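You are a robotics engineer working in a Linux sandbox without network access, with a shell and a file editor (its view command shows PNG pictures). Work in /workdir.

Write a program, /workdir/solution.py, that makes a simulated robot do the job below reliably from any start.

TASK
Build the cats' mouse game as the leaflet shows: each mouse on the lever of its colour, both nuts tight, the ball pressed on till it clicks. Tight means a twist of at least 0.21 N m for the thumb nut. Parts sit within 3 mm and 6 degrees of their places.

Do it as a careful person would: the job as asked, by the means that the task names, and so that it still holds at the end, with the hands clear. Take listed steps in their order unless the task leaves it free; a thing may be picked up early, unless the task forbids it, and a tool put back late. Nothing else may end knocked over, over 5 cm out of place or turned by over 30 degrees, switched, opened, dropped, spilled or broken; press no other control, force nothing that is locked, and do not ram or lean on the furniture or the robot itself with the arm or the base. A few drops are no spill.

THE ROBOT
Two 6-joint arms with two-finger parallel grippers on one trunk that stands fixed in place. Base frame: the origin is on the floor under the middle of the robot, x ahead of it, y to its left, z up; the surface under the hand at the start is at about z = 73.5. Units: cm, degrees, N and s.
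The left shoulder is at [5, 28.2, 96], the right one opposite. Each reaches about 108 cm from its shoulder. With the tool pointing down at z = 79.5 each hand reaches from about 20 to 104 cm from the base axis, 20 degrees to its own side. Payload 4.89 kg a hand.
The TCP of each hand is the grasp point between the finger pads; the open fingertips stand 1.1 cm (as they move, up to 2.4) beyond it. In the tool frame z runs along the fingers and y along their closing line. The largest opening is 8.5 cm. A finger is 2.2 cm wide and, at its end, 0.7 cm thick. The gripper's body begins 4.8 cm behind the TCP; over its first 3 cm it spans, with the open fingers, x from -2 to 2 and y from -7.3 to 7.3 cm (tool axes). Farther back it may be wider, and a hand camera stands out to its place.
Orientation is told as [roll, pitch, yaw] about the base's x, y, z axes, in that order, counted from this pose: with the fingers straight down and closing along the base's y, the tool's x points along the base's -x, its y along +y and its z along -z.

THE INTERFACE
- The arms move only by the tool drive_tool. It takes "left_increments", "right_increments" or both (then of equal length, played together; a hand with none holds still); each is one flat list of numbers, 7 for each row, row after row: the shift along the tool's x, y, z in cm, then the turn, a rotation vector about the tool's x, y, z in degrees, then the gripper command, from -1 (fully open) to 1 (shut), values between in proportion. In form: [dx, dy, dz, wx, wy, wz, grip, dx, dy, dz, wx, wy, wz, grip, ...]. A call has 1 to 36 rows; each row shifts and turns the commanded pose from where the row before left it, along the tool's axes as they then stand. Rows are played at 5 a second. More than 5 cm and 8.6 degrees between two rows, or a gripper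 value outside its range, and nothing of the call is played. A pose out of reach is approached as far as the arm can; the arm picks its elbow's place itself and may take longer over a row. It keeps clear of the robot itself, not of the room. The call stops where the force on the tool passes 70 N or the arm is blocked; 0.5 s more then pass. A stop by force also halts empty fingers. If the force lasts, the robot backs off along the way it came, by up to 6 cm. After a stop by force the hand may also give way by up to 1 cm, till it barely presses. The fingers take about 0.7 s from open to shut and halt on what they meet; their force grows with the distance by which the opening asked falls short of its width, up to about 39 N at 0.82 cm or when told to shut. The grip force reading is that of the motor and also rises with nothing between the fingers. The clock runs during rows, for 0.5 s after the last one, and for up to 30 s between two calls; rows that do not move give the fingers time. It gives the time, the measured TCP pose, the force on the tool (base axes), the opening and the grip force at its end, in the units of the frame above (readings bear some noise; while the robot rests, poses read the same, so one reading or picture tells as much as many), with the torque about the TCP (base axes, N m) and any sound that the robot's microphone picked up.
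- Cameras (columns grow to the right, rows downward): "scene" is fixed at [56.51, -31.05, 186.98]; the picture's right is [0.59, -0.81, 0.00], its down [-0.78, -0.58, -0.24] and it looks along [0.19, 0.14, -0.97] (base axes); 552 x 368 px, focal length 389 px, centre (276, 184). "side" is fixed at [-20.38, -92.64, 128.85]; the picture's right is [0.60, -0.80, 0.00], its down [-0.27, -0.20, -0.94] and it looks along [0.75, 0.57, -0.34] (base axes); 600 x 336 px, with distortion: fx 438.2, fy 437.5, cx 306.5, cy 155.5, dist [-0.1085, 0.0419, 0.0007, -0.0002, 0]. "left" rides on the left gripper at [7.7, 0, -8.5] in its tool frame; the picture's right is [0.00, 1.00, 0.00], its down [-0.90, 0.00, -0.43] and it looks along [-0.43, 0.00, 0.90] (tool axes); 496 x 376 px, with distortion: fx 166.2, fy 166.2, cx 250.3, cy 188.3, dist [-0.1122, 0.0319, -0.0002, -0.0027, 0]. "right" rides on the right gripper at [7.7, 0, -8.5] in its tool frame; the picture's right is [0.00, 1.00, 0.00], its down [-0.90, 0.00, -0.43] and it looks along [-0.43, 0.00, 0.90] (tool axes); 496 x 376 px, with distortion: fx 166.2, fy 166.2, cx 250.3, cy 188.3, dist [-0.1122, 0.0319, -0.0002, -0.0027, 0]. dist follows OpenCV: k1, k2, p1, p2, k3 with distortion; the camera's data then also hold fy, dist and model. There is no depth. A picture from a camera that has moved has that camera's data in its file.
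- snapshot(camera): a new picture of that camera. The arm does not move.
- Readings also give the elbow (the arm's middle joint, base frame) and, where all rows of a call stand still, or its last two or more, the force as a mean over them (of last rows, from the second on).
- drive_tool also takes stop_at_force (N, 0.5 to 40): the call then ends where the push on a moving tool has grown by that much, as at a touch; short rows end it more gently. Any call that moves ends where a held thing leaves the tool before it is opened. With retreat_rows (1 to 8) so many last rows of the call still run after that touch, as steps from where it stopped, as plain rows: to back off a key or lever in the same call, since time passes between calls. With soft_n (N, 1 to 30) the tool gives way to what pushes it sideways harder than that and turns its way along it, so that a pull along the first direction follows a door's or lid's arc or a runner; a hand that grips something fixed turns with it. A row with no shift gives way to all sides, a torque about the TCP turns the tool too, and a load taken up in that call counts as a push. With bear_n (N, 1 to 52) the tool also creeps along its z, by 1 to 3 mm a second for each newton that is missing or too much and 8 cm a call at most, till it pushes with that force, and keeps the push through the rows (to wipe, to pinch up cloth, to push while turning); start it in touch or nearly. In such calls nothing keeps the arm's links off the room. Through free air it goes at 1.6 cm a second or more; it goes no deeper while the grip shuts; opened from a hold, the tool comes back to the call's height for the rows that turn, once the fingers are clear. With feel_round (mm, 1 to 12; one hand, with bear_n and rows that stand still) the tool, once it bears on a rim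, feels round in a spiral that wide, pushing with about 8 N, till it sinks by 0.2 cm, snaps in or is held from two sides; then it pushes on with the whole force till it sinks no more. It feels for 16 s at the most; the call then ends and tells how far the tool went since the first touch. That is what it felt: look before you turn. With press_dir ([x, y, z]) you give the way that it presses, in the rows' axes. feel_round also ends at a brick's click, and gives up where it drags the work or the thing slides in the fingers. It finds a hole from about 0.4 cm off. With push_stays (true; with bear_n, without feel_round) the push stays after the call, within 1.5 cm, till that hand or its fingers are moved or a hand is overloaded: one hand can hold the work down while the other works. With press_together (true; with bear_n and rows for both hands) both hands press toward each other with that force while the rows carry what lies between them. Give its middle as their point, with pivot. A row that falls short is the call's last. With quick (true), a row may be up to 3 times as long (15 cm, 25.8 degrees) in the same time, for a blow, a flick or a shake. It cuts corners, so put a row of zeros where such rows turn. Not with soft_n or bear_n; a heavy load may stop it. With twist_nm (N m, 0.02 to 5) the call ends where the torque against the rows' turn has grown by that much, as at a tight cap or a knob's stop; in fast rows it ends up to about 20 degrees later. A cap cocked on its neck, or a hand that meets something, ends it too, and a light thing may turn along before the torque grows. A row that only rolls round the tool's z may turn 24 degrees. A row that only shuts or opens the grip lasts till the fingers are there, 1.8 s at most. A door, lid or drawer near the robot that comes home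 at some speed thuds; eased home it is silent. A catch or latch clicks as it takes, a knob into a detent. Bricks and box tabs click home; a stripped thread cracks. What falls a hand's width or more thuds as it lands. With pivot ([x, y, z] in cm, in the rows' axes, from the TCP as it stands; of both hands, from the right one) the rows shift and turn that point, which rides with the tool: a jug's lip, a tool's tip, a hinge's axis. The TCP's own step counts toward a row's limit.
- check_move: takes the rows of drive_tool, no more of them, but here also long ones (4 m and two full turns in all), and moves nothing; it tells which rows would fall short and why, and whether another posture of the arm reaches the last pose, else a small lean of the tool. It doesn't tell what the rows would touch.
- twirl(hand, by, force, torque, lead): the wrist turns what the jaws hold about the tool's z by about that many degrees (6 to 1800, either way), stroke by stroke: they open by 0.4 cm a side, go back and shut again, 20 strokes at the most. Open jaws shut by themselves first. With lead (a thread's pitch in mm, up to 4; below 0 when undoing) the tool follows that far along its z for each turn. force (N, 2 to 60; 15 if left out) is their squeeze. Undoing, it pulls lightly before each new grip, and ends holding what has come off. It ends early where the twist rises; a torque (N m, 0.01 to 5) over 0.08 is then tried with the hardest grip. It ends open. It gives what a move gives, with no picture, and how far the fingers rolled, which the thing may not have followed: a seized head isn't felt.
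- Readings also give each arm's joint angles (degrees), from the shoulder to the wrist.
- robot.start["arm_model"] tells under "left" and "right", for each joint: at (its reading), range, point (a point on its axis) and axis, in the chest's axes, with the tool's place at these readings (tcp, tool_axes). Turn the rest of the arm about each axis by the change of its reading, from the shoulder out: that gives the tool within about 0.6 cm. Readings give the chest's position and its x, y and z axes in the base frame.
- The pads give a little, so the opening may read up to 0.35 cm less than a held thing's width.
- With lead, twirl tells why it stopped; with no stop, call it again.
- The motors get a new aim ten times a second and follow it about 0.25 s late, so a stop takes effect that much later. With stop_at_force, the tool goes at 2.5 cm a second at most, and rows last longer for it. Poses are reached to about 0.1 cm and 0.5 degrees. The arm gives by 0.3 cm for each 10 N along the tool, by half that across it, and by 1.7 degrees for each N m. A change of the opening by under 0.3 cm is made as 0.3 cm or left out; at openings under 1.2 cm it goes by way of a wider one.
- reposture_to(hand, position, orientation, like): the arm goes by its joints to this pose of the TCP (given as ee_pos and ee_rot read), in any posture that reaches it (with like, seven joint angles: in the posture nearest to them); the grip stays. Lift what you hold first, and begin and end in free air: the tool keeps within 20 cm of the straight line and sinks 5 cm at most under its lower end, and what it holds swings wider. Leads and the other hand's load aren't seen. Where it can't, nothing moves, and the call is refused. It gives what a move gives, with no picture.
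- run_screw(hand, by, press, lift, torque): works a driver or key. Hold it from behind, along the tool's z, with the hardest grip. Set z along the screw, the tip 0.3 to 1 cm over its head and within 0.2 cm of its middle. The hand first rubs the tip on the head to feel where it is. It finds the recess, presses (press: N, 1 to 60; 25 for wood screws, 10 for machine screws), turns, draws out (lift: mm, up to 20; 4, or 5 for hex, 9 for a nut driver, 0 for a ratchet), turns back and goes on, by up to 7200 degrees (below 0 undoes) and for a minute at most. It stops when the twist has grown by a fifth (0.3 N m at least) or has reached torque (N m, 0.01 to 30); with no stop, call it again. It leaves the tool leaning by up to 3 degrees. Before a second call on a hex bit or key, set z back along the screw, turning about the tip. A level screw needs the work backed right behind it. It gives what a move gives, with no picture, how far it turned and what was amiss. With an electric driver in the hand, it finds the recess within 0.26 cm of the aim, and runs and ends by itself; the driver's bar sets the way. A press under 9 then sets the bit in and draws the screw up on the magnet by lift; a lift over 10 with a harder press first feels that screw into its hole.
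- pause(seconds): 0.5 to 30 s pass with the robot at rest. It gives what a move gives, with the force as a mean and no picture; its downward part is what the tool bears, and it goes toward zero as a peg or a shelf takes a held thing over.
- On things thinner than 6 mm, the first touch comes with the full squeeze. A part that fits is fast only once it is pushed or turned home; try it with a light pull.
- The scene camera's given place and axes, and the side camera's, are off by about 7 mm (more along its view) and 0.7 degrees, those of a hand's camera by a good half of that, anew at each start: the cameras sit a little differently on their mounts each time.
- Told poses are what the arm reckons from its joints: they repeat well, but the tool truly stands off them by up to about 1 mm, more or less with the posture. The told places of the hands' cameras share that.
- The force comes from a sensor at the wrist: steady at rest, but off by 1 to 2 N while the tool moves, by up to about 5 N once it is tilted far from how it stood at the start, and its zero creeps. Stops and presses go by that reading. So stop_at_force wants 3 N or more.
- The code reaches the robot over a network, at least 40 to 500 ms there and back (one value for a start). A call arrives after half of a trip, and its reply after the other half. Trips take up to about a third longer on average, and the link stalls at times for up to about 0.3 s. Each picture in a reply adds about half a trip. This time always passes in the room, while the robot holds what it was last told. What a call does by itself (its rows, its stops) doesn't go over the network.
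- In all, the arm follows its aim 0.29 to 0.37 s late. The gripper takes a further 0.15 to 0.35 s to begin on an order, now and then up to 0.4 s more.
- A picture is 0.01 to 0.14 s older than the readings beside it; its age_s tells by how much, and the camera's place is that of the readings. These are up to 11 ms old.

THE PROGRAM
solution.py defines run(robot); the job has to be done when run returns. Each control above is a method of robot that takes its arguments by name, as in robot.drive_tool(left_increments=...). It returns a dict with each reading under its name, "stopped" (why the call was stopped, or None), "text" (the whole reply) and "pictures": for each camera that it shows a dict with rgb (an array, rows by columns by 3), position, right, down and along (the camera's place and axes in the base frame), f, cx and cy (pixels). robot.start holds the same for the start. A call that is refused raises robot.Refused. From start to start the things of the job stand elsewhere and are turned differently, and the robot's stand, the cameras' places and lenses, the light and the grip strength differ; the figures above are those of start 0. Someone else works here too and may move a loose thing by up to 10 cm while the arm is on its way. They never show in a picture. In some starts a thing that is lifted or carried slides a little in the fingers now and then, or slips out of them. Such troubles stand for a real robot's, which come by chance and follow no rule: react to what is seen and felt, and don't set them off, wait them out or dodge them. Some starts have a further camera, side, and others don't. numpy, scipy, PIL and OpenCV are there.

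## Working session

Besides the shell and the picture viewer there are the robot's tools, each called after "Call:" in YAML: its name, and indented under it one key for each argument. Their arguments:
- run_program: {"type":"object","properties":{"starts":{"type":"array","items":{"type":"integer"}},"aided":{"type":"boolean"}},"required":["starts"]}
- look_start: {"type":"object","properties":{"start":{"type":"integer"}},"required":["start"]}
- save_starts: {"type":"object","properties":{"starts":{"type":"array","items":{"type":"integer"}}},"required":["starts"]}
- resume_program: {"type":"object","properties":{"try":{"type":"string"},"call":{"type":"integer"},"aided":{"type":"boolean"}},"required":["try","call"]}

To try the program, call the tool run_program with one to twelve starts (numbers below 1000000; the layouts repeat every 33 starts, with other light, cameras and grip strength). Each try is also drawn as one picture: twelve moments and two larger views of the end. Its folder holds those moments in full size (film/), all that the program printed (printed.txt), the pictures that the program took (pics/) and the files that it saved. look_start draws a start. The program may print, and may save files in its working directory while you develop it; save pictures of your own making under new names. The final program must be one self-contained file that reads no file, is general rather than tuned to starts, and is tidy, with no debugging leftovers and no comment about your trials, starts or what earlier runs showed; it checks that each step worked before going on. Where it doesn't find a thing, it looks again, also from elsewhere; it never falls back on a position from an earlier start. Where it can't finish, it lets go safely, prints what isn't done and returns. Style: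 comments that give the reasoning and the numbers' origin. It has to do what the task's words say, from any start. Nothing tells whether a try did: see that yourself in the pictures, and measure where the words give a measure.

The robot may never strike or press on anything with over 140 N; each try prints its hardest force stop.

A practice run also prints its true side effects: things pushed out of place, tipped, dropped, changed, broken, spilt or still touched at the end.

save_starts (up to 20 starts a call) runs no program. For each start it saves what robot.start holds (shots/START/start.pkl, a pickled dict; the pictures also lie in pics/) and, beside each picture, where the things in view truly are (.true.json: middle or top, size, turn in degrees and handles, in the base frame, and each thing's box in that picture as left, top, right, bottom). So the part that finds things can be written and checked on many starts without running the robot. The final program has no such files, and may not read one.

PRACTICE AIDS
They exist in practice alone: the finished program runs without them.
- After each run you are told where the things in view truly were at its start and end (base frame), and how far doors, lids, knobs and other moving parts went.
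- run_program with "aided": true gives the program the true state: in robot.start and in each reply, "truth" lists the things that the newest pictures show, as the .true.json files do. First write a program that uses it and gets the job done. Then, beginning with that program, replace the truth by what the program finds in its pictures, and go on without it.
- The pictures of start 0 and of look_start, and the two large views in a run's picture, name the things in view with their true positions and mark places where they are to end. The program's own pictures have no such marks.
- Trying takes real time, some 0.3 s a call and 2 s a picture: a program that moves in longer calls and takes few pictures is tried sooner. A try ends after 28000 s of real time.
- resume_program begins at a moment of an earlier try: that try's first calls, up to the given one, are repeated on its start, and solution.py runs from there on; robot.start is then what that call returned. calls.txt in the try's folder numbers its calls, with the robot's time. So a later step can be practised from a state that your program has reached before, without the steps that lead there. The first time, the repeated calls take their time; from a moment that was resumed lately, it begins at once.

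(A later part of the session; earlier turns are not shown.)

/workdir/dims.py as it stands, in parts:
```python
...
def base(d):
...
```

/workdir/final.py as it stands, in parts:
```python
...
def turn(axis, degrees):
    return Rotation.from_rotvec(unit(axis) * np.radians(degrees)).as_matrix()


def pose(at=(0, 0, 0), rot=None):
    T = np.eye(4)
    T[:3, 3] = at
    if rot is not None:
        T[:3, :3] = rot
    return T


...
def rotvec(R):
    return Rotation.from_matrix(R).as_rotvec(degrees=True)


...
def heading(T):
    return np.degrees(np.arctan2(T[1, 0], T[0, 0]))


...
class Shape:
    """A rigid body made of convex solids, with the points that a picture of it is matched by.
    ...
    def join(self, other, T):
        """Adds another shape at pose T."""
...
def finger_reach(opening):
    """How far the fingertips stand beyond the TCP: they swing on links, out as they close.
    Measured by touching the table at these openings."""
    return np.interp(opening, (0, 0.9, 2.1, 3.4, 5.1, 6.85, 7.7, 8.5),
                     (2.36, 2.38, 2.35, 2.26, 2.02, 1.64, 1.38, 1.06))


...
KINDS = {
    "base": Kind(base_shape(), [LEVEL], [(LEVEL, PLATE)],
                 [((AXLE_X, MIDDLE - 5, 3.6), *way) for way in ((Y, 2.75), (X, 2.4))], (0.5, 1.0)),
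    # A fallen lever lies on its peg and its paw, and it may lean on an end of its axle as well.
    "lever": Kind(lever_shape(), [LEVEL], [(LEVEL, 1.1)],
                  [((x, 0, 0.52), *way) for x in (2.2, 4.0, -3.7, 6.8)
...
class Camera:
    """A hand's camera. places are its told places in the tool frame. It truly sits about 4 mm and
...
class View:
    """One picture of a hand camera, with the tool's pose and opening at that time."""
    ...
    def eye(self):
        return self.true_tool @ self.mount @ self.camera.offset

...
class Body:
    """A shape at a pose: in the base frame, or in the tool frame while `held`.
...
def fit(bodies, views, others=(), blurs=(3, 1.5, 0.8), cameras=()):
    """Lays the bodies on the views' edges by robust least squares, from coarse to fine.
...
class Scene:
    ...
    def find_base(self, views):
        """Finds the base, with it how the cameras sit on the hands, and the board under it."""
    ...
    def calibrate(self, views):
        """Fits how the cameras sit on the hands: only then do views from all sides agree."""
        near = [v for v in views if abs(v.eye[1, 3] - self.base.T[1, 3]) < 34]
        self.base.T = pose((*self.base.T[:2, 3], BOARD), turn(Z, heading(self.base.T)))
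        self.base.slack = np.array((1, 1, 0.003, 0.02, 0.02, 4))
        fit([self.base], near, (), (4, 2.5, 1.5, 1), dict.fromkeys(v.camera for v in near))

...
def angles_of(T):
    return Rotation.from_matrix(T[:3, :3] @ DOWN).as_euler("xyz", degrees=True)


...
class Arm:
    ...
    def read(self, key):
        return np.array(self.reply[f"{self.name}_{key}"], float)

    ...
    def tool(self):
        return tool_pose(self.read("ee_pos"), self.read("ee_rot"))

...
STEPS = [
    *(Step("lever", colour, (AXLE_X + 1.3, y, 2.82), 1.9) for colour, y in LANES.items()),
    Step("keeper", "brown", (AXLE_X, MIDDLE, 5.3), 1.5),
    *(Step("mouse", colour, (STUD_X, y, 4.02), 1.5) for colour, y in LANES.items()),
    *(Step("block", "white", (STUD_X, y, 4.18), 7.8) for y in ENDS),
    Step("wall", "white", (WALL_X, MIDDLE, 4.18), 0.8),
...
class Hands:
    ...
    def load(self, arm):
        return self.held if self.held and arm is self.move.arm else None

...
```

View /workdir/tmp/a130.png

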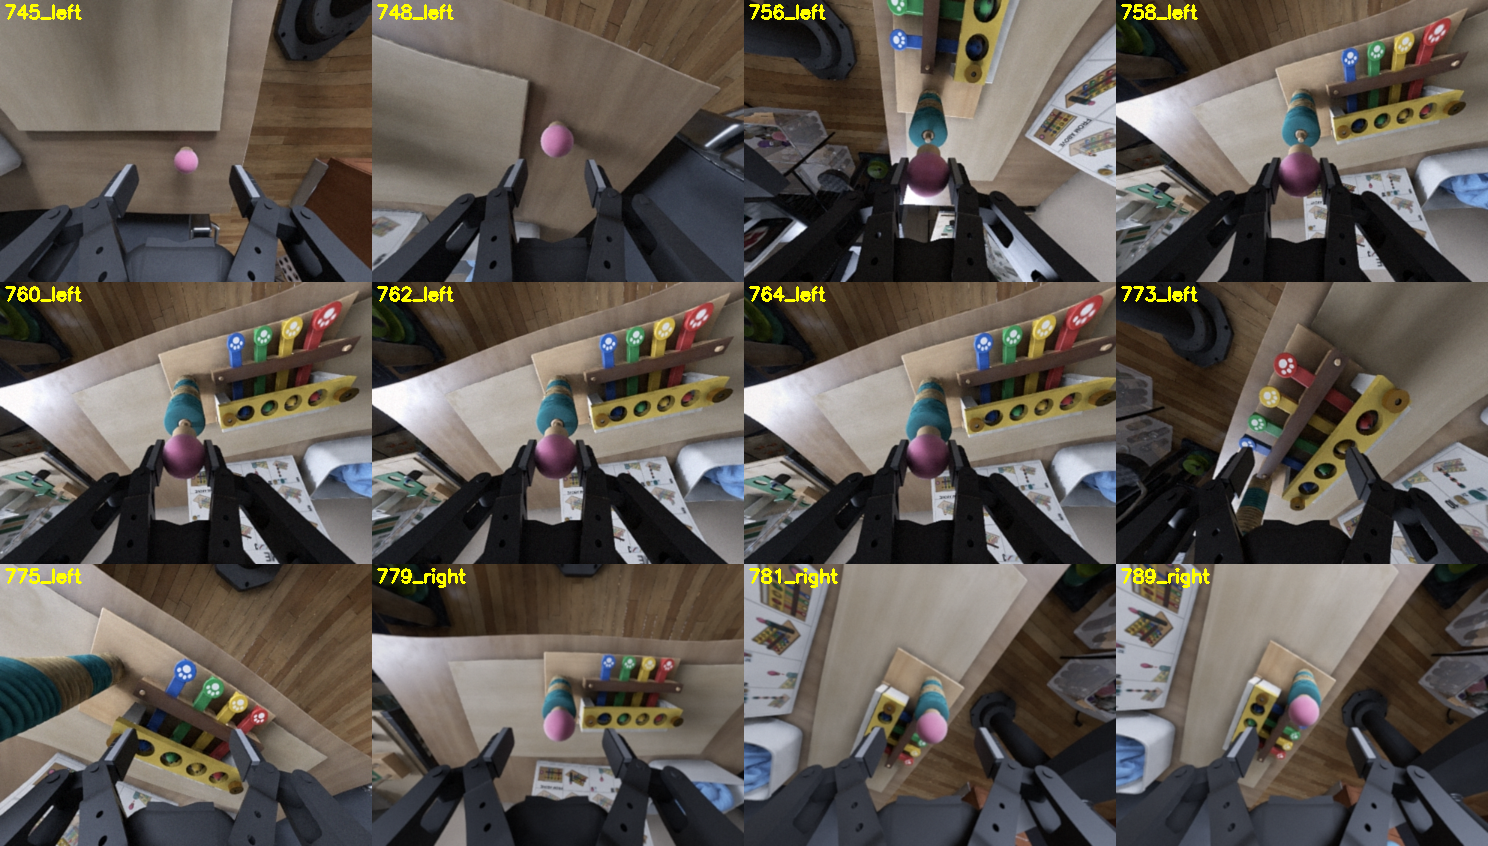

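View /workdir/tmp/a128.png

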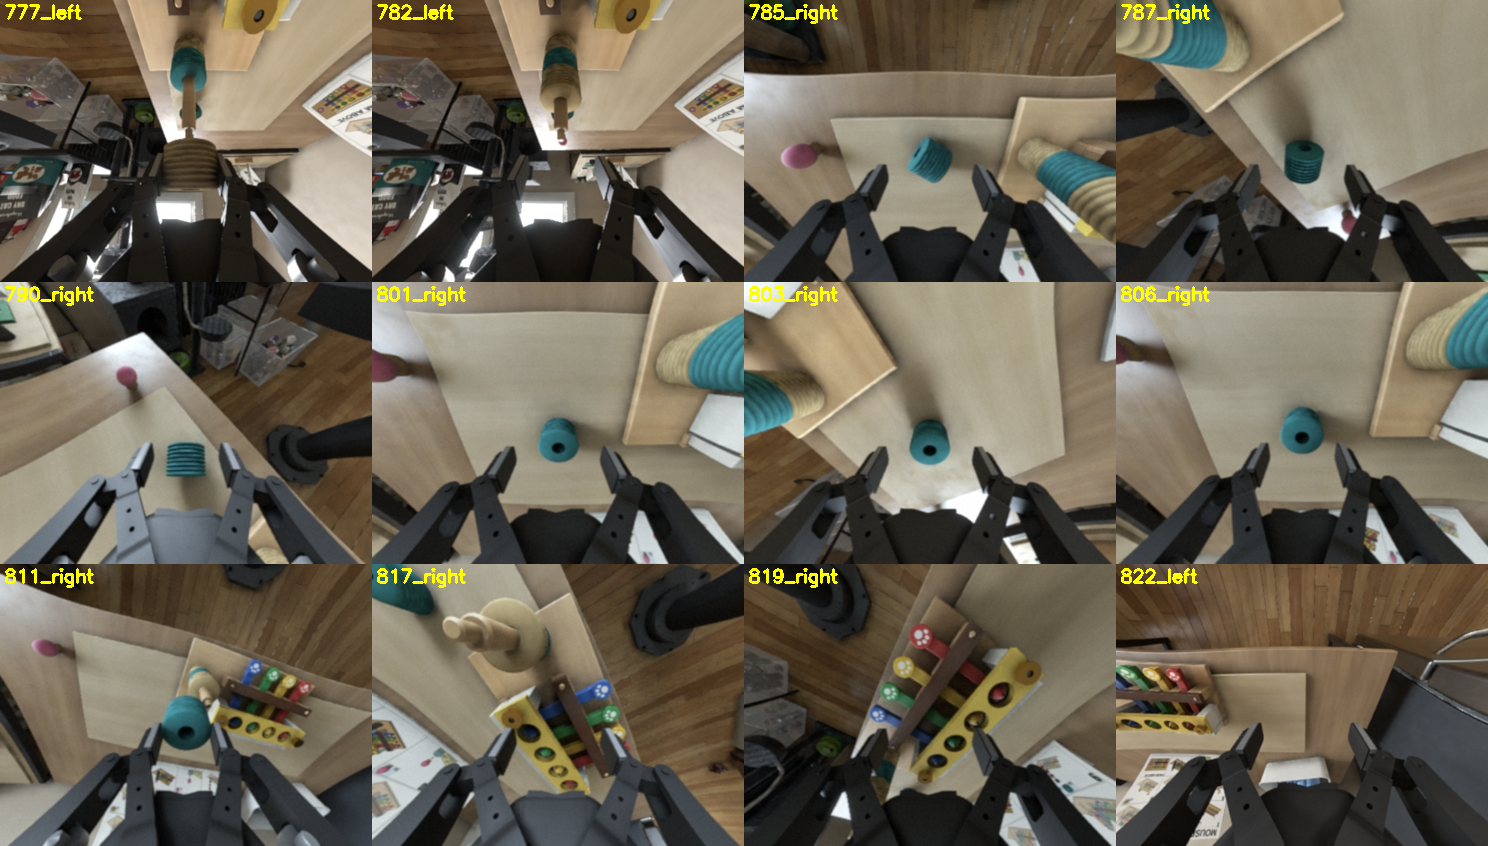

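```bash
cd /workdir; ls runs/055_start128/film; python3 - <<'EOF'
import glob,cv2,numpy as np,os
fs=sorted(glob.glob('/workdir/runs/055_start128/film/*.png'))[6:]
ims=[]
for f in fs:
    im=cv2.imread(f); im=cv2.resize(im,(500,int(500*im.shape[0]/im.shape[1]))); cv2.putText(im,os.path.basename(f)[:-4],(4,18),0,.6,(0,255,255),2); ims.append(im)
cv2.imwrite('tmp/a128.png',np.vstack([np.hstack(ims[i:i+3]) for i in range(0,len(ims),3)]))
EOF
cat > tmp/b128.py <<'EOF'
import sys,glob,json,os; sys.path.insert(0,'/workdir')
from lg import *
cams={'left':Camera(),'right':Camera()}
for c in cams.values(): c.places=[(7.68,0.01,-8.425)]
S=Scene()
for f in sorted(glob.glob('runs/055_start128/pics/*.png')):
    n,h=os.path.basename(f)[:-4].split('_'); n=int(n)
    if h not in cams or not (n in (775,777,782,811,817,819,885,887,918) or 700<n<775 and n%3==0): continue
    p=json.load(open(f[:-4]+'.json')); p['rgb']=cv2.imread(f)[:,:,::-1].copy()
    v=View(p,cams[h],8.5); out=[]
    for T in pose((77.2,-6.3,74.45),turn(Z,-3)),pose((77.0,-8.0,74.45)):
        b=Body(KINDS['base'].shape,T,(1,1,.3,.5,.5,3)); fit([b],[v],(),(8,5,3,2,1)); out.append(f'{b.T[:2,3]} {heading(b.T):.1f} sup {b.support:.2f} n {b.seen:.0f}')
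    print(n,h,*out,sep=' | ')
EOF
python3 tmp/b128.py
```

```text
00_0s.png
01_60s.png
02_131s.png
03_217s.png
04_305s.png
05_488s.png
06_685s.png
07_996s.png
08_1217s.png
09_1539s.png
10_1813s.png
11_2131s.png
711 | right | [77.58 -9.29] -4.3 sup 0.48 n 357 | [77.83 -9.25] -1.7 sup 0.52 n 364
720 | right | [77.3  -7.66] -6.0 sup 0.41 n 420 | [77.   -6.49] 5.4 sup 0.42 n 505
753 | right | [76.83 -7.02] -2.3 sup 0.37 n 1396 | [77.13 -8.23] 0.2 sup 0.39 n 1419
775 | left | [76.94 -7.93] -1.0 sup 0.46 n 459 | [77.65 -8.  ] -3.6 sup 0.40 n 478
777 | left | [76.98 -7.67] -0.7 sup 0.47 n 452 | [77.81 -7.89] -4.1 sup 0.39 n 496
782 | left | [77.13 -7.66] -1.6 sup 0.48 n 447 | [77.8  -7.81] -4.2 sup 0.34 n 471
811 | right | [77.2  -6.18] -1.8 sup 0.35 n 1375 | [76.69 -7.97] -0.4 sup 0.41 n 1449
817 | right | [77.66 -5.92] -3.6 sup 0.41 n 1552 | [76.49 -7.43] -0.1 sup 0.39 n 1463
819 | right | [77.26 -6.05] -1.7 sup 0.30 n 1289 | [76.4  -7.92] -0.3 sup 0.40 n 1238
885 | right | [77.17 -7.1 ] -3.7 sup 0.34 n 1653 | [76.9  -7.56] -2.0 sup 0.43 n 1633
887 | right | [77.2 -6.3] -3.0 sup 0.00 n 0 | [77. -8.] 0.0 sup 0.00 n 0
918 | right | [77.31 -6.55] -2.4 sup 0.40 n 1358 | [76.82 -7.81] 2.2 sup 0.42 n 1268
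```

View /workdir/tmp/a128.png

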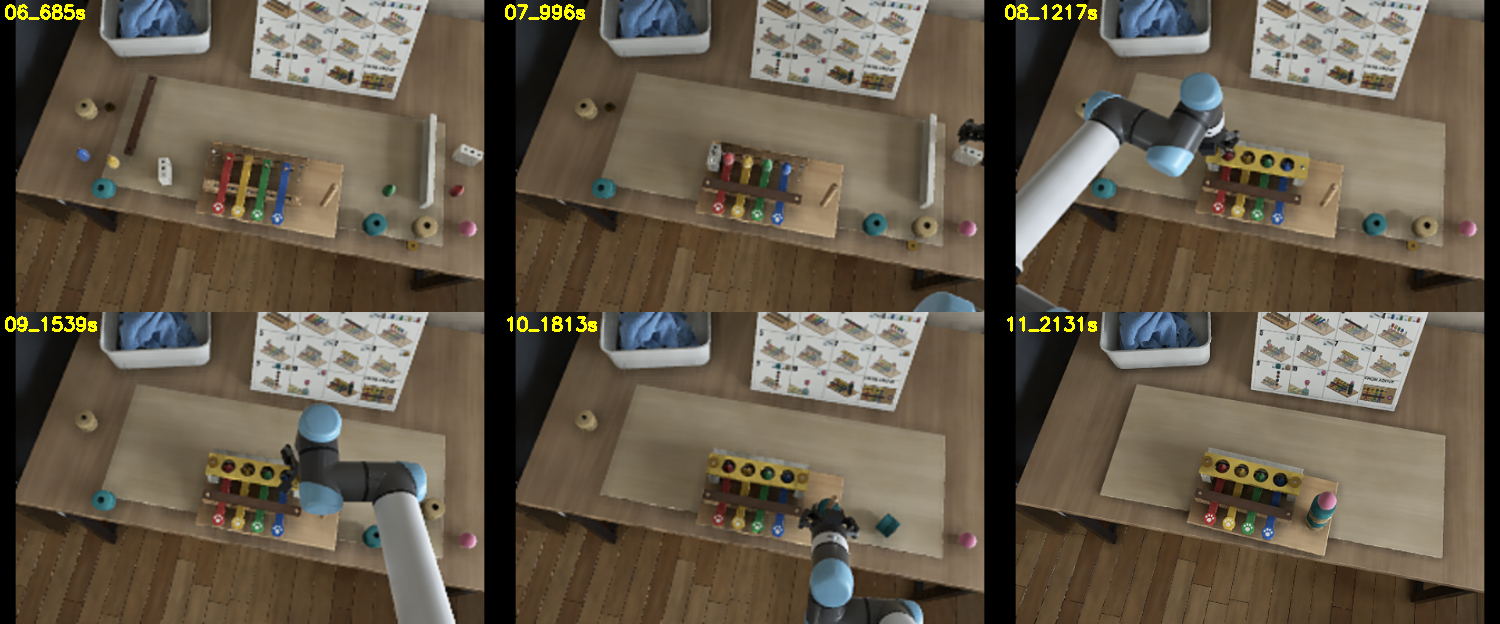

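```bash
cd /workdir; cat runs/055_start128/pics/790_right.json | head -30; ls runs/055_start128/pics | grep png | head -30 | tr '\n' ' '; grep -n "def calibrate" -A28 src/45_scene.py; grep -n "def fit_game" -A25 src/45_scene.py; awk '$2>1790 && $2<1990' runs/055_start128/calls.txt | tr '\n' ';' | cut -c1-2500
```

```text
{"position": [77.79, -36.36, 93.78], "right": [-0.8079, 0.5893, -0.0012], "down": [0.5381, 0.7369, -0.409], "along": [-0.2401, -0.3311, -0.9125], "f": 166.2, "cx": 250.3, "cy": 188.3, "fy": 166.2, "dist": [-0.1122, 0.0319, -0.0002, -0.0027, 0], "model": "radial", "age_s": 0.111}000_left.png 000_right.png 000_scene.png 000_side.png 003_left.png 006_left.png 008_left.png 010_left.png 013_left.png 015_left.png 017_left.png 021_right.png 023_right.png 026_right.png 028_right.png 030_right.png 033_right.png 035_right.png 038_right.png 040_right.png 043_right.png 047_left.png 049_left.png 052_left.png 056_right.png 059_right.png 063_right.png 076_right.png 078_right.png 082_right.png 263:    def calibrate(self, views):
264-        """Fits how the cameras sit on the hands: only then do views from all sides agree."""
265-        near = [v for v in views if abs(v.eye[1, 3] - self.base.T[1, 3]) < 34]
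266-        self.base.T = pose((*self.base.T[:2, 3], BOARD), turn(Z, heading(self.base.T)))
267-        self.base.slack = np.array((1, 1, 0.003, 0.02, 0.02, 4))
268-        fit([self.base], near, (), (4, 2.5, 1.5, 1), dict.fromkeys(v.camera for v in near))
269-
270-    def find_parts(self, views, first=()):
271-        middle = self.board.T[:2, 3]
272-        overhead = Overhead(views, middle - (29, TABLE_SIDE), middle + (30, TABLE_SIDE))
273-        for least in 0.65, 0.3:  # a doubtful find must not take the place of a sure one
274-            for part in (*first, *self.parts):
275-                if part.T is None:
276-                    self.find(part, overhead, least)
277-
278-    def find_again(self, views, first=()):
279-        """Forgets the loose parts that are no longer seen in their places, and seeks them. The
280-        parts `first` get the first choice, against all whose places are open to any doubt."""
281-        self.find_base_near(views)
282-        for part in self.bodies(self.base, *self.built):
283-            if not part.held and self.judge(
284-                    part, part.T, best_views(views, part.centre, 4))[1] < (0.8 if first else 0.45):
285-                part.T = None
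286-        self.find_parts(views, first)
287-
288-    def find_base_near(self, views):
289-        """Follows the base where it was nudged, or finds it as far off as it may have been put."""
290-        before = self.base.T
291-
92:    def fit_game(self, T, slack, views, blurs, trials=()):
93-        """Fits the base from pose T on, as one body with the parts that sit on it without play.
94-        `trials` are fitted along, in place of their parts."""
95-        snug = [p for p in self.built if p.sort in SNUG]
96-        shape = Shape().join(self.base.shape, np.eye(4))
97-        for part in snug:
98-            shape.join(part.shape, part.on_base)
99-        game = Body(shape, T, slack)
100-        fit([game, *trials], views, self.bodies(self.base, *snug, *(t.part for t in trials)), blurs)
101-        return game
102-
103-    def floor(self, points):
104-        """The height of the board or the table under the points; 0 beside the table."""
105-        x, y, _ = np.moveaxis(apply(inv(self.board.T), points), -1, 0)
106-        return np.select([(abs(x) < BOARD_SIZE[0]) & (abs(y) < BOARD_SIZE[1]),
107-                          (x > TABLE_FRONT) & (abs(y) < TABLE_SIDE)], [BOARD, TABLE], 0)
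108-
109-    def at_back(self, points):
110-        """Whether points lie behind the board, where the leaflet and the basket stand."""
111-        x, y, _ = np.moveaxis(apply(inv(self.board.T), points), -1, 0)
112-        return (x > BOARD_SIZE[0] + 2) & (y > -33)
113-
114-    def past_side(self, points):
115-        """How far points go beyond 10 from the table's left end; at 15 stands a tall cabinet."""
116-        x, y, _ = apply(inv(self.board.T), points).T
117-        return np.max((y - TABLE_SIDE - 10)[x > TABLE_FRONT - 9], initial=-99)
689 1790.2 s drive_tool;690 1790.4 s snapshot;691 1791.4 s drive_tool;692 1794.0 s drive_tool;693 1796.4 s drive_tool;694 1801.9 s drive_tool;695 1802.0 s snapshot;696 1803.4 s drive_tool;697 1803.5 s snapshot;698 1804.7 s drive_tool;699 1812.8 s drive_tool;700 1814.6 s drive_tool;701 1817.4 s drive_tool;702 1817.5 s snapshot;703 1821.5 s drive_tool;704 1825.5 s drive_tool;705 1825.6 s snapshot;706 1829.8 s drive_tool;707 1829.9 s snapshot;708 1835.3 s drive_tool;709 1836.5 s drive_tool;710 1836.6 s snapshot;711 1837.6 s drive_tool;712 1840.2 s drive_tool;713 1842.6 s drive_tool;714 1846.2 s drive_tool;715 1853.8 s drive_tool;716 1853.9 s snapshot;717 1855.2 s drive_tool;718 1855.2 s snapshot;719 1856.4 s drive_tool;720 1862.8 s drive_tool;721 1864.3 s drive_tool;722 1866.5 s drive_tool;723 1866.6 s snapshot;724 1873.2 s drive_tool;725 1877.4 s drive_tool;726 1877.5 s snapshot;727 1881.7 s drive_tool;728 1881.8 s snapshot;729 1888.0 s drive_tool;730 1889.1 s drive_tool;731 1889.2 s snapshot;732 1890.3 s drive_tool;733 1892.9 s drive_tool;734 1895.3 s drive_tool;735 1897.8 s drive_tool;736 1902.6 s drive_tool;737 1905.8 s drive_tool;738 1907.4 s drive_tool;739 1909.0 s drive_tool;740 1911.1 s drive_tool;741 1911.2 s snapshot;742 1915.4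 s drive_tool;743 1915.5 s snapshot;744 1920.3 s drive_tool;745 1921.5 s drive_tool;746 1921.6 s snapshot;747 1922.6 s drive_tool;748 1925.2 s drive_tool;749 1927.4 s drive_tool;750 1932.0 s drive_tool;751 1932.1 s snapshot;752 1936.3 s drive_tool;753 1938.0 s drive_tool;754 1939.5 s drive_tool;755 1941.1 s drive_tool;756 1944.7 s drive_tool;757 1944.8 s snapshot;758 1949.0 s drive_tool;759 1949.0 s snapshot;760 1956.5 s drive_tool;761 1959.8 s drive_tool;762 1959.9 s snapshot;763 1962.1 s drive_tool;764 1962.2 s snapshot;765 1964.8 s drive_tool;766 1964.9 s snapshot;767 1967.0 s drive_tool;768 1967.1 s snapshot;769 1970.1 s drive_tool;770 1970.2 s snapshot;771 1972.0 s drive_tool;772 1972.1 s snapshot;773 1974.1 s drive_tool;774 1974.2 s snapshot;775 1977.7 s drive_tool;776 1980.5 s drive_tool;777 1980.6 s snapshot;778 1983.5 s drive_tool;779 1983.5 s snapshot;780 1986.2 s drive_tool;781 1986.3 s snapshot;782 1988.5 s drive_tool;783 1988.6 s snapshot;
```

```bash
cd /workdir; sed -n 1,148p src/70_hands.py
```

```text
# ----------------------------------------------------------------------------------------------
# Handling: looking, taking and setting down.
# ----------------------------------------------------------------------------------------------

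TOUCH = 4  # N; the force reading is off by 1 to 2 N while the tool moves
# How far a part may be off where it was taken, and how far it may slide and swing between the pads.
GRIPPED = (0.06, 0.04, 0.06, 0.3, 0.6, 0.3)
SLID, SWUNG = (0.5, 0.04, 0.5, 0.3, 0.6, 0.3), (0.5, 0.04, 0.5, 0.5, 8, 0.5)


class Setback(Exception):
    """Something did not go as planned, and the step is to be tried again."""


class Hands:
    def __init__(self, robot):
        self.robot, self.scene = robot, Scene()
        self.arms = [Arm(robot, "left"), Arm(robot, "right")]
        # The part in the working hand, the move that it was taken for, and its width in the grip.
        self.held, self.move, self.width = None, None, 0
        self.last, self.attempt, self.undone = None, 0, 0  # the part lifted last, and two counts

    def load(self, arm):
        return self.held if self.held and arm is self.move.arm else None

    def nearest(self, point):
        return min(self.arms, key=lambda arm: arm.posture(pose(point, DOWN))[0])

    def park(self, arm):
        """Beside the robot and short of the table, the hand is out of the other one's way."""
        home = tool_pose((48, 46 * arm.side, 106))
        if apart(arm.aim, home)[0] > 2:
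            self.fly(arm, home)

    def travel(self, arm, goal):
        self.park(next(other for other in self.arms if other is not arm))
        self.fly(arm, goal)

    def inboard(self, arm, T):
        """Tool pose T, drawn in if it is out of reach or brings the arm near the cabinet."""
        hand, links = apply(T, hand_points(OPEN)[1]), np.array(arm.posture(T)[2])
        past = self.scene.past_side(np.r_[hand, links + 5 * Y])
        return arm.within_reach(shifted(T, -max(past - 0.5, 0) * Y))

    def route(self, arm, goal):
        """The way across to over the goal. It keeps a held part low and, where it can, off the
        game and away from the table's edge: what slips out shall not fall far or be hard to get."""
        scene, ground, start, load = self.scene, Ground(self.scene), arm.aim, self.load(arm)
        points = np.vstack(hand_points(round(max(arm.asked, arm.opening), 1)))[::3]
        if load:
            points = np.r_[points, apply(load.T, load.shape.cloud[::2])]

        def lack(T):
            links = np.array(arm.posture(T)[2])
            return max(ground.lack(apply(T, points)), 6 - ground.gap(links, 5), 0)

        def way(bend, share):
            """Bent aside by so much at that share of its length; never steeper than 3 in 2."""
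            path = [start, *line(start, goal, 3.0)]
            out = np.interp(np.linspace(0, 1, len(path)), (0, share, 1), (0, bend, 0))
            aside = unit(np.cross((goal - start)[:3, 3], Z))
            path = [shifted(T, k * aside + (min(start[2, 3], goal[2, 3]) - T[2, 3]) * Z)
                    for T, k in zip(path, out)]
            gone = np.r_[0, np.cumsum([sum(apart(a, b) / np.array((1, 3)))
                                       for a, b in zip(path, path[1:])])]
            slope = 1.5 * np.maximum(abs(gone - gone[:, None]) - 4, 0)
            for _ in range(3):  # raised, a pose may be out of reach, and drawn in it may be too low
                path = [self.inboard(arm, T) for T in path]
                tops = np.array([T[2, 3] + lack(T) for T in path])
                tops[[0, -1]] = np.maximum(tops[[0, -1]], (start[2, 3], goal[2, 3]))
                path = [shifted(T, (z - T[2, 3]) * Z) for T, z in zip(path, (tops - slope).max(1))]
            spots = np.array([T[:3, 3] for T in path])
            risk = (spots[:, 2] - BOARD + 8 * np.array([scene.over_base(p, 1) for p in spots])
                    + (40 * scene.peril(load, spots) if load else 0))
            return risk[1:] @ np.diff(gone), [arm.within_reach(T) for T in path]

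        far = load and np.linalg.norm((goal - start)[:2, 3]) > 10
        bends = product((-12, -8, -4, 4, 8, 12), (0.35, 0.65)) if far else ()
        return min((way(*bend) for bend in ((0, 0.5), *bends)), key=lambda entry: entry[0])[1]

    def fly(self, arm, goal):
        """Goes up, across and down."""
        if self.scene.base.T is None:  # the first looks are all taken from above the post's height
            arm.go(goal, goal)
            return
        across = self.route(arm, goal)
        # The arm lags and would cut the corners, so it waits there.
        up, down = ([self.inboard(arm, T) for T in line(a, b, 3.0)] if apart(a, b)[0] > 0.5 else []
                    for a, b in ((arm.aim, across[0]), (across[-1], goal)))
        stopped = arm.go(*up, *up[-1:], *across, *across[-1:] * bool(down), *down, step=4.9)
        self.check_hold(arm)
        if stopped or apart(arm.tool, arm.within_reach(goal))[0] > 3:
            raise Setback(f"the {arm.name} arm did not get where it should")

    def check_hold(self, arm):
        part, gone = self.load(arm), "left the tool" in (arm.reply["stopped"] or "")
        if part and (gone or arm.opening < min(part.kind.thinnest, self.width) - 0.55):
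            part.T, part.held, self.held = arm.tool @ part.T, False, None
            part.T[2, 3] = BOARD + 1
            arm.grip(min(self.move.wide, self.move.release))  # they may have shut on the game
            raise Setback(f"the {part.name} is not in the fingers")
        if part and abs(arm.opening - self.width) > 0.5:
            self.width = arm.opening
            raise Setback(f"the {part.name} has turned in the fingers")

    def look_at(self, arm, point, earlier=(), distance=17, but=None):
        """Takes a picture of the point, from a side that the earlier views leave open."""
        ground, options = Ground(self.scene), []
        covers = [b for b in self.scene.bodies(but, near=point, radius=12) if not b.held]
        around = point + 1.2 * ring(8) + 0.5 * Z
        sight = turn(X, -8) @ Z  # just ahead of the fingers
        for lean, yaw, more in product((0, 15, 30, 45), range(-120, 121, 30), (0, 5, 11)):
            R = turn(Y, -lean) @ turn(Z, yaw) @ DOWN
            tool = pose(point - R @ apply(MOUNT, (distance + more) * sight), R)
            eye, (stretch, roll, _) = (tool @ MOUNT)[:3, 3], arm.posture(tool)
            parallax = min([50, *(angle(eye - point, v.eye[:3, 3] - point) for v in earlier)])
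            cost = more / 8 + lean / 50 - parallax / 15 + apart(tool, arm.aim)[1] / 200
            cost += 3 * sum(hidden(around, eye, b.shape, b.T, 0).mean() for b in covers)
            cost += 500 * max(stretch - STRETCH, 0) + 50 * (abs(roll) > 160)
            # After a setback it is seen from elsewhere.
            cost += self.scene.chance.uniform(0, min(self.attempt, 2))
            options.append((cost, tool))
        tools = [arm.within_reach(tool) for _, tool in sorted(options, key=lambda entry: entry[0])]
        high = arm.within_reach(shifted(tools[0], 20 * Z))
        arm.asked = OPEN
        self.travel(arm, next((T for T in tools if ground.room(arm, T, OPEN, 1.6) > 2
                               and T[2, 3] > BOARD + 7.5), high))
        return arm.look()

    def survey(self):
        """Pictures of all that the arms can reach: a near row leaning forward, then a far one."""
        views = []
        for arm in self.arms:
            arm.asked = OPEN
            # The forearm runs 13 outboard of the hand, and on the left a tall cabinet stands near.
            outer, inner = (39, 2) if arm.side > 0 else (-62, -14)
            for x, y, z, pitch in [*((68, y, 97, -12) for y in np.linspace(outer, inner, 3)),
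                                   *((80, y, 99, 0) for y in np.linspace(inner, outer, 4))]:
                # After a setback the pictures are taken from a little elsewhere.
                inward = self.scene.chance.uniform(0, 4 * min(self.attempt, 2))
                self.travel(arm, tool_pose((x, y - arm.side * inward, z), (0, pitch, 0)))
                views.append(arm.look())
        return views

    def first_look(self):
        """Finds the base, learns from it how the cameras sit, and finds the parts."""
```

```bash
cd /workdir; cat > tmp/b128.py <<'EOF'
import sys,glob,json,os; sys.path.insert(0,'/workdir')
from lg import *
cams={'left':Camera(),'right':Camera()}
for c in cams.values(): c.places=[(7.68,0.01,-8.425)]
S=Scene(); F={}
for f in sorted(glob.glob('runs/055_start128/pics/*.png')):
    n,h=os.path.basename(f)[:-4].split('_')
    if h in cams and int(n): F[int(n)]=f,h
def view(n,opening=8.5):
    f,h=F[n]; p=json.load(open(f[:-4]+'.json')); p['rgb']=cv2.imread(f)[:,:,::-1].copy(); return View(p,cams[h],opening)
V=[view(n) for n in sorted(F) if n<=52]
S.find_base(V[:14]); S.calibrate(V); print(S.base.T[:3,3],[c.error for c in cams.values()])
shape=Shape().join(KINDS['base'].shape,np.eye(4))
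for st in STEPS:
    if st.sort in ('keeper','block','wall','lid','lever'): shape.join(KINDS[st.sort].shape,pose(st.at))
for n in sorted(F):
    if not 740<n<835: continue
    v=view(n); out=[]
    for T in pose((77.2,-6.3,74.45),turn(Z,-3)),pose((77.0,-8.0,74.45)):
        b=Body(shape,T,(1,1,.1,.3,.3,3)); fit([b],[v],(),(4,2,1)); out.append(f'{b.T[:2,3]} {heading(b.T):.1f} sup {b.support:.2f} n {b.seen:.0f}')
    print(n,F[n][1],*out,v.tool[:3,3],angles_of(v.tool).round(),sep=' | ',flush=True)
EOF
python3 tmp/b128.py
```

```text
[93.67 -8.11 74.4 ] [array([-0.06,  0.57, -0.18,  0.51, -0.19, -0.07]), array([ 0.33, -0.06, -0.34,  0.17, -0.44, -0.15])]
742 | left | [78.79 -7.42] -0.1 sup 0.68 n 70 | [76.37 -8.54] -0.1 sup 0.65 n 26 | [87.54 21.27 82.14] | [   0.   -0. -120.]
745 | right | [77.91 -6.52] -1.3 sup 0.37 n 596 | [77.03 -7.98] 0.6 sup 0.40 n 434 | [81.93 16.12 85.48] | [-13.  -8.  61.]
748 | right | [77.53 -6.66] -2.7 sup 0.31 n 203 | [76.2  -7.79] -3.2 sup 0.37 n 176 | [86.2  19.65 81.99] | [  0. -45.  15.]
753 | right | [77.29 -6.22] -2.3 sup 0.35 n 1607 | [77.15 -8.04] 0.3 sup 0.47 n 1642 | [ 75.52 -22.16  97.93] | [ -0. -46.  -0.]
755 | right | [77.13 -6.45] -2.4 sup 0.35 n 1604 | [77.11 -8.02] 0.7 sup 0.45 n 1627 | [ 75.54 -22.01  96.5 ] | [ -0. -45.  -0.]
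761 | right | [77.06 -6.54] -2.5 sup 0.38 n 1617 | [77.12 -7.99] 0.7 sup 0.44 n 1638 | [ 75.43 -22.2   96.74] | [ -0. -45.  -0.]
764 | left | [77.2 -6.3] -3.0 sup 0.00 n 0 | [77. -8.] 0.0 sup 0.00 n 0 | [86.86 47.   85.34] | [ 0. -0.  0.]
766 | left | [77.2 -6.3] -3.0 sup 0.00 n 0 | [77. -8.] 0.0 sup 0.00 n 0 | [93.48 50.91 85.35] | [  -0.   -0. -120.]
769 | left | [77.2 -6.3] -3.0 sup 0.00 n 0 | [77. -8.] 0.0 sup 0.00 n 0 | [90.86 46.93 81.12] | [  0. -40.  15.]
775 | left | [77.48 -6.7 ] -3.0 sup 0.40 n 443 | [77.11 -7.95] -2.4 sup 0.45 n 486 | [ 76.28 -21.55  97.86] | [  0. -40. -90.]
777 | left | [77.49 -6.41] -2.8 sup 0.41 n 433 | [76.96 -7.91] -1.8 sup 0.47 n 488 | [ 76.04 -21.68  96.62] | [  1. -40. -91.]
782 | left | [78.02 -6.6 ] -5.0 sup 0.37 n 438 | [77.06 -7.88] -2.3 sup 0.42 n 474 | [ 75.98 -21.72  96.55] | [  1. -40. -92.]
785 | right | [77.51 -7.02] -6.0 sup 0.42 n 336 | [77.02 -7.5 ] 1.1 sup 0.47 n 346 | [ 74.98 -38.04  82.57] | [0. 0. 0.]
787 | right | [77.7  -6.25] -4.5 sup 0.23 n 198 | [77.13 -8.24] -0.2 sup 0.54 n 244 | [ 77.4  -36.59  82.58] | [  -0.   -0. -120.]
790 | right | [77.2 -6.3] -3.0 sup 0.00 n 0 | [77. -8.] 0.0 sup 0.00 n 0 | [ 76.96 -37.54  82.47] | [-0. 50. 54.]
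801 | right | [77.35 -6.34] -4.3 sup 0.33 n 277 | [76.77 -7.8 ] 0.5 sup 0.42 n 313 | [ 85.09 -36.22  82.47] | [ 0. -0. -0.]
803 | right | [77.06 -6.33] -2.1 sup 0.24 n 169 | [77.13 -8.09] -0.4 sup 0.39 n 190 | [ 87.61 -34.79  82.16] | [   0.    0. -120.]
806 | right | [77.45 -6.26] -5.6 sup 0.31 n 228 | [76.87 -7.64] -0.4 sup 0.48 n 255 | [ 86.78 -36.17  82.23] | [-0. -0.  0.]
811 | right | [77.19 -6.56] -3.1 sup 0.59 n 1564 | [77.09 -8.07] -2.8 sup 0.49 n 1703 | [ 76.07 -22.46  98.24] | [-1. -1. 14.]
817 | right | [77.32 -6.17] -3.3 sup 0.63 n 1644 | [76.96 -8.05] -0.9 sup 0.36 n 1529 | [ 75.59 -10.81  89.06] | [-0. -0. 60.]
819 | right | [77.32 -6.3 ] -3.2 sup 0.80 n 1554 | [76.84 -8.16] -0.6 sup 0.34 n 1380 | [75.55 -1.29 89.01] | [ -0.  -0. -60.]
822 | left | [77.17 -6.6 ] -3.4 sup 0.76 n 1275 | [76.87 -8.14] -2.3 sup 0.51 n 1210 | [68.01 36.52 96.98] | [  0. -12.  -0.]
824 | left | [77.09 -6.44] -3.3 sup 0.73 n 1510 | [76.82 -8.06] -1.4 sup 0.48 n 1493 | [67.98 20.   96.94] | [  0. -12.  -0.]
826 | left | [77.13 -6.31] -3.1 sup 0.71 n 1531 | [76.69 -8.23] -1.7 sup 0.42 n 1528 | [67.97 -0.51 96.94] | [  0. -12.  -0.]
828 | left | [77.21 -6.28] -3.3 sup 0.76 n 1611 | [77.02 -8.16] -2.6 sup 0.46 n 1609 | [79.96 -0.75 98.97] | [ 0.  0. -0.]
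830 | left | [77.17 -6.34] -3.2 sup 0.78 n 1411 | [76.88 -8.03] -1.6 sup 0.39 n 1484 | [80.   12.9  98.95] | [ 0. -0. -0.]
832 | left | [77.17 -6.36] -3.2 sup 0.78 n 1437 | [76.95 -7.97] -1.6 sup 0.47 n 1370 | [79.95 24.64 98.95] | [ 0. -0. -0.]
834 | left | [77.12 -6.54] -3.3 sup 0.79 n 1053 | [77.05 -8.36] -2.4 sup 0.47 n 952 | [79.94 36.34 98.91] | [ 0. -0. -0.]
```

```bash
cd /workdir; cat >> tmp/b128.py <<'EOF'
EOF
python3 - <<'EOF'
import re
s=open('/workdir/tmp/b128.py').read()
s=s[:s.index('for n in sorted(F):\n    if not 740')]
s+='''
v=view(811,5.2); K=KINDS['drum']; im=cv2.resize(v.rgb,None,fx=2,fy=2,interpolation=cv2.INTER_CUBIC)
best=[]
for dx in (-2,0,2):
  for dz in (1,2,3,4):
    for tilt in (-30,0,30):
        b=Body(K.shape,pose((dx,0,dz),turn(Y,tilt)),(1,.3,1,2,15,2),True); fit([b],[v],(),(8,5,3,2,1)); best.append((round(b.support,2),b.T[:3,3],rotvec(b.T[:3,:3])))
for e in sorted(best,key=lambda e:-e[0])[:4]: print(e)
print(finger_reach(5.2), K.shape.cloud.min(0),K.shape.cloud.max(0))
ims=[im]+[cv2.resize(view(n).rgb,None,fx=1,fy=1) for n in (806,878)]
cv2.imwrite('tmp/a128.png',np.hstack([ims[0],np.vstack(ims[1:])])[:,:,::-1])
for n in 878,880,885,887,889,892,898:
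    w=view(n); print(n,w.tool[:3,3],angles_of(w.tool).round())
'''
open('/workdir/tmp/c128.py','w').write(s)
EOF
python3 tmp/c128.py
```

```text
[93.67 -8.11 74.4 ] [array([-0.06,  0.57, -0.18,  0.51, -0.19, -0.07]), array([ 0.33, -0.06, -0.34,  0.17, -0.44, -0.15])]
(np.float64(0.97), array([0.1 , 0.06, 3.35]), array([ 0.37,  1.47, -0.04]))
(np.float64(0.97), array([0.11, 0.06, 3.34]), array([ 0.38,  1.44, -0.01]))
(np.float64(0.96), array([0.1 , 0.06, 3.35]), array([ 0.4 ,  1.48, -0.05]))
(np.float64(0.96), array([0.1 , 0.06, 3.35]), array([ 0.41,  1.52, -0.25]))
1.9982857142857142 [-2.55 -2.55 -2.  ] [2.55 2.55 2.  ]
878 [ 74.3  -20.07  98.26] [  0.  -1. -19.]
880 [ 74.19 -20.14  96.8 ] [  0.  -1. -19.]
885 [ 74.4  -20.12  96.78] [  0.  -1. -19.]
887 [ 72.99 -56.09  85.74] [  0.  -0. -30.]
889 [ 76.9  -62.72  85.7 ] [ 0. -0. 90.]
892 [ 76.91 -58.23  82.09] [  0.   0. -30.]
898 [ 74.48 -20.23  99.14] [ -0.  -0. -58.]
```

View /workdir/tmp/a128.png

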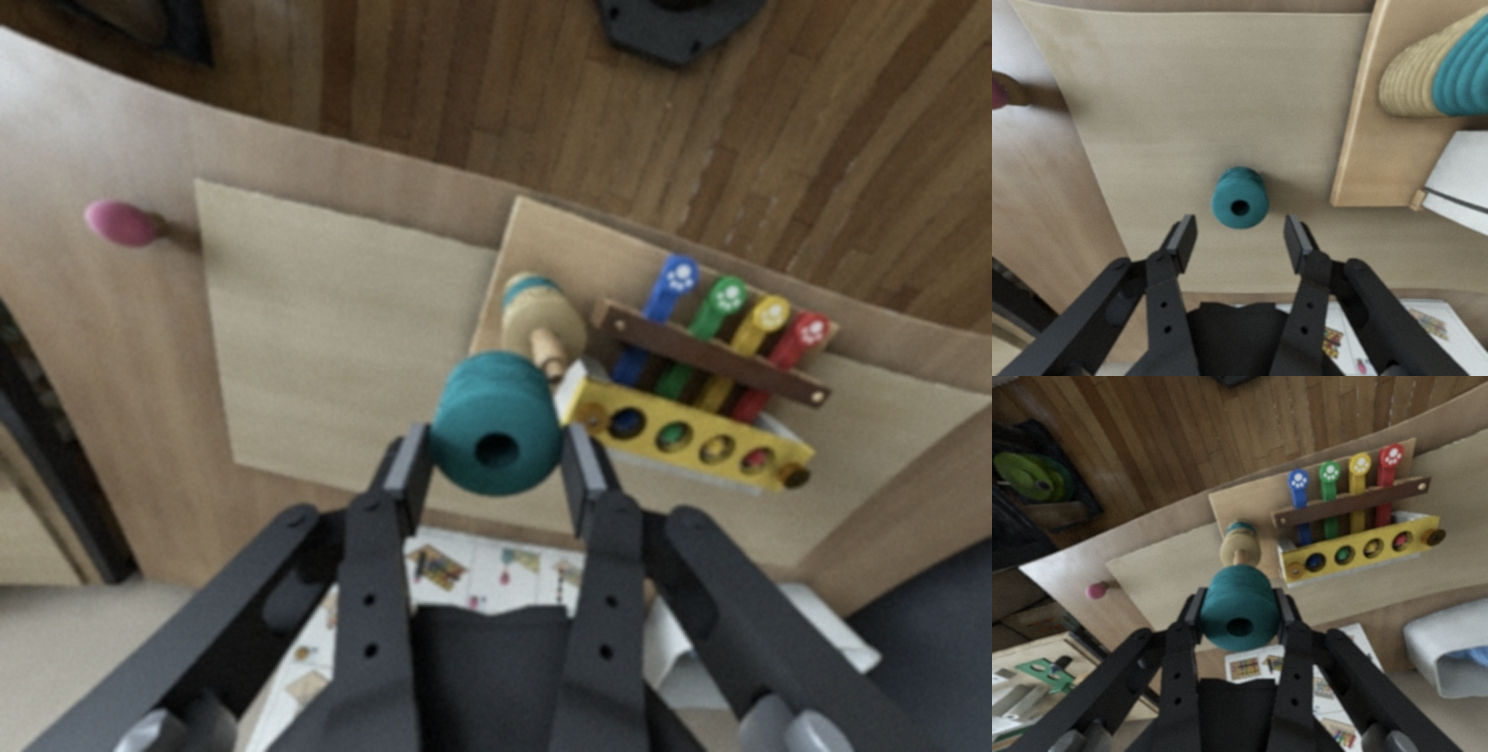

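```bash
cd /workdir; cmp solution.py runs/055_start132/solution.py && echo "same as validated"; python3 -m py_compile solution.py && echo compiles; grep -nE "DBG|pickle|open\(|truth|imwrite|imread|log\(\"|runs/|start [0-9]" solution.py; sed -n 1,32p solution.py; tail -32 solution.py; cat runs/055_start*/printed.txt | grep -c "not in the fingers"; grep -l "not in the fingers" runs/055_start*/printed.txt
```

```text
same as validated
compiles
"""Builds the cats' mouse game in the order of its leaflet.

The hand cameras survey the table, and models of the base and the parts are fitted to the edges in
their pictures. Then, part by part: a close look, a grip that suits both ends of the move, lining up
on part and base seen in one picture, lowering by touch, and a look that it sits. After a setback
the hand is emptied, things are sought anew and the step is tried again.
"""

from collections import namedtuple
from contextlib import suppress
from functools import lru_cache, partial
from itertools import product, takewhile

import cv2
import numpy as np
from scipy.ndimage import gaussian_filter1d
from scipy.spatial import ConvexHull
from scipy.spatial.transform import Rotation

# ----------------------------------------------------------------------------------------------
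# Geometry. Lengths are cm, angles degrees, poses 4 x 4 matrices in the robot's base frame.
# ----------------------------------------------------------------------------------------------

X, Y, Z = np.eye(3)


def unit(v):
    v = np.asarray(v, float)
    return v / (np.linalg.norm(v, axis=-1, keepdims=True) + 1e-12)


def turn(axis, degrees):
                self.last = None
                if self.move:
                    move = self.move
                    move.arm.shunned += [move.start @ move.grip, move.goal @ move.grip]
        raise Setback("there were too many setbacks")

    def finish(self):
        """Puts down what is still held, and takes both hands away from the game."""
        if self.held:
            with suppress(Setback, self.robot.Refused):
                self.put_back()
        if self.held:  # the way back is barred, so it is set down where it is
            arm = self.move.arm
            arm.go(shifted(arm.aim, (TABLE - arm.aim[2, 3]) * Z), step=0.5, stop_at_force=TOUCH)
            self.release(arm, self.move.wide)
        for arm in self.arms:
            with suppress(Setback, self.robot.Refused):
                self.park(arm)


def run(robot):
    builder = Builder(robot)
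    built = builder.scene.built
    try:
        builder.persist(builder.first_look)
        while len(built) < len(STEPS):
            builder.persist(builder.build_next)
        print("The game is built.")
    except Setback as setback:
        print(f"Stopped, as {setback}. Not built in:",
              ", ".join(f"{step.colour} {step.sort}" for step in STEPS[len(built):]))
    builder.finish()
15
runs/055_start123/printed.txt
runs/055_start128/printed.txt
runs/055_start129/printed.txt
runs/055_start131/printed.txt
runs/055_start132/printed.txt
```

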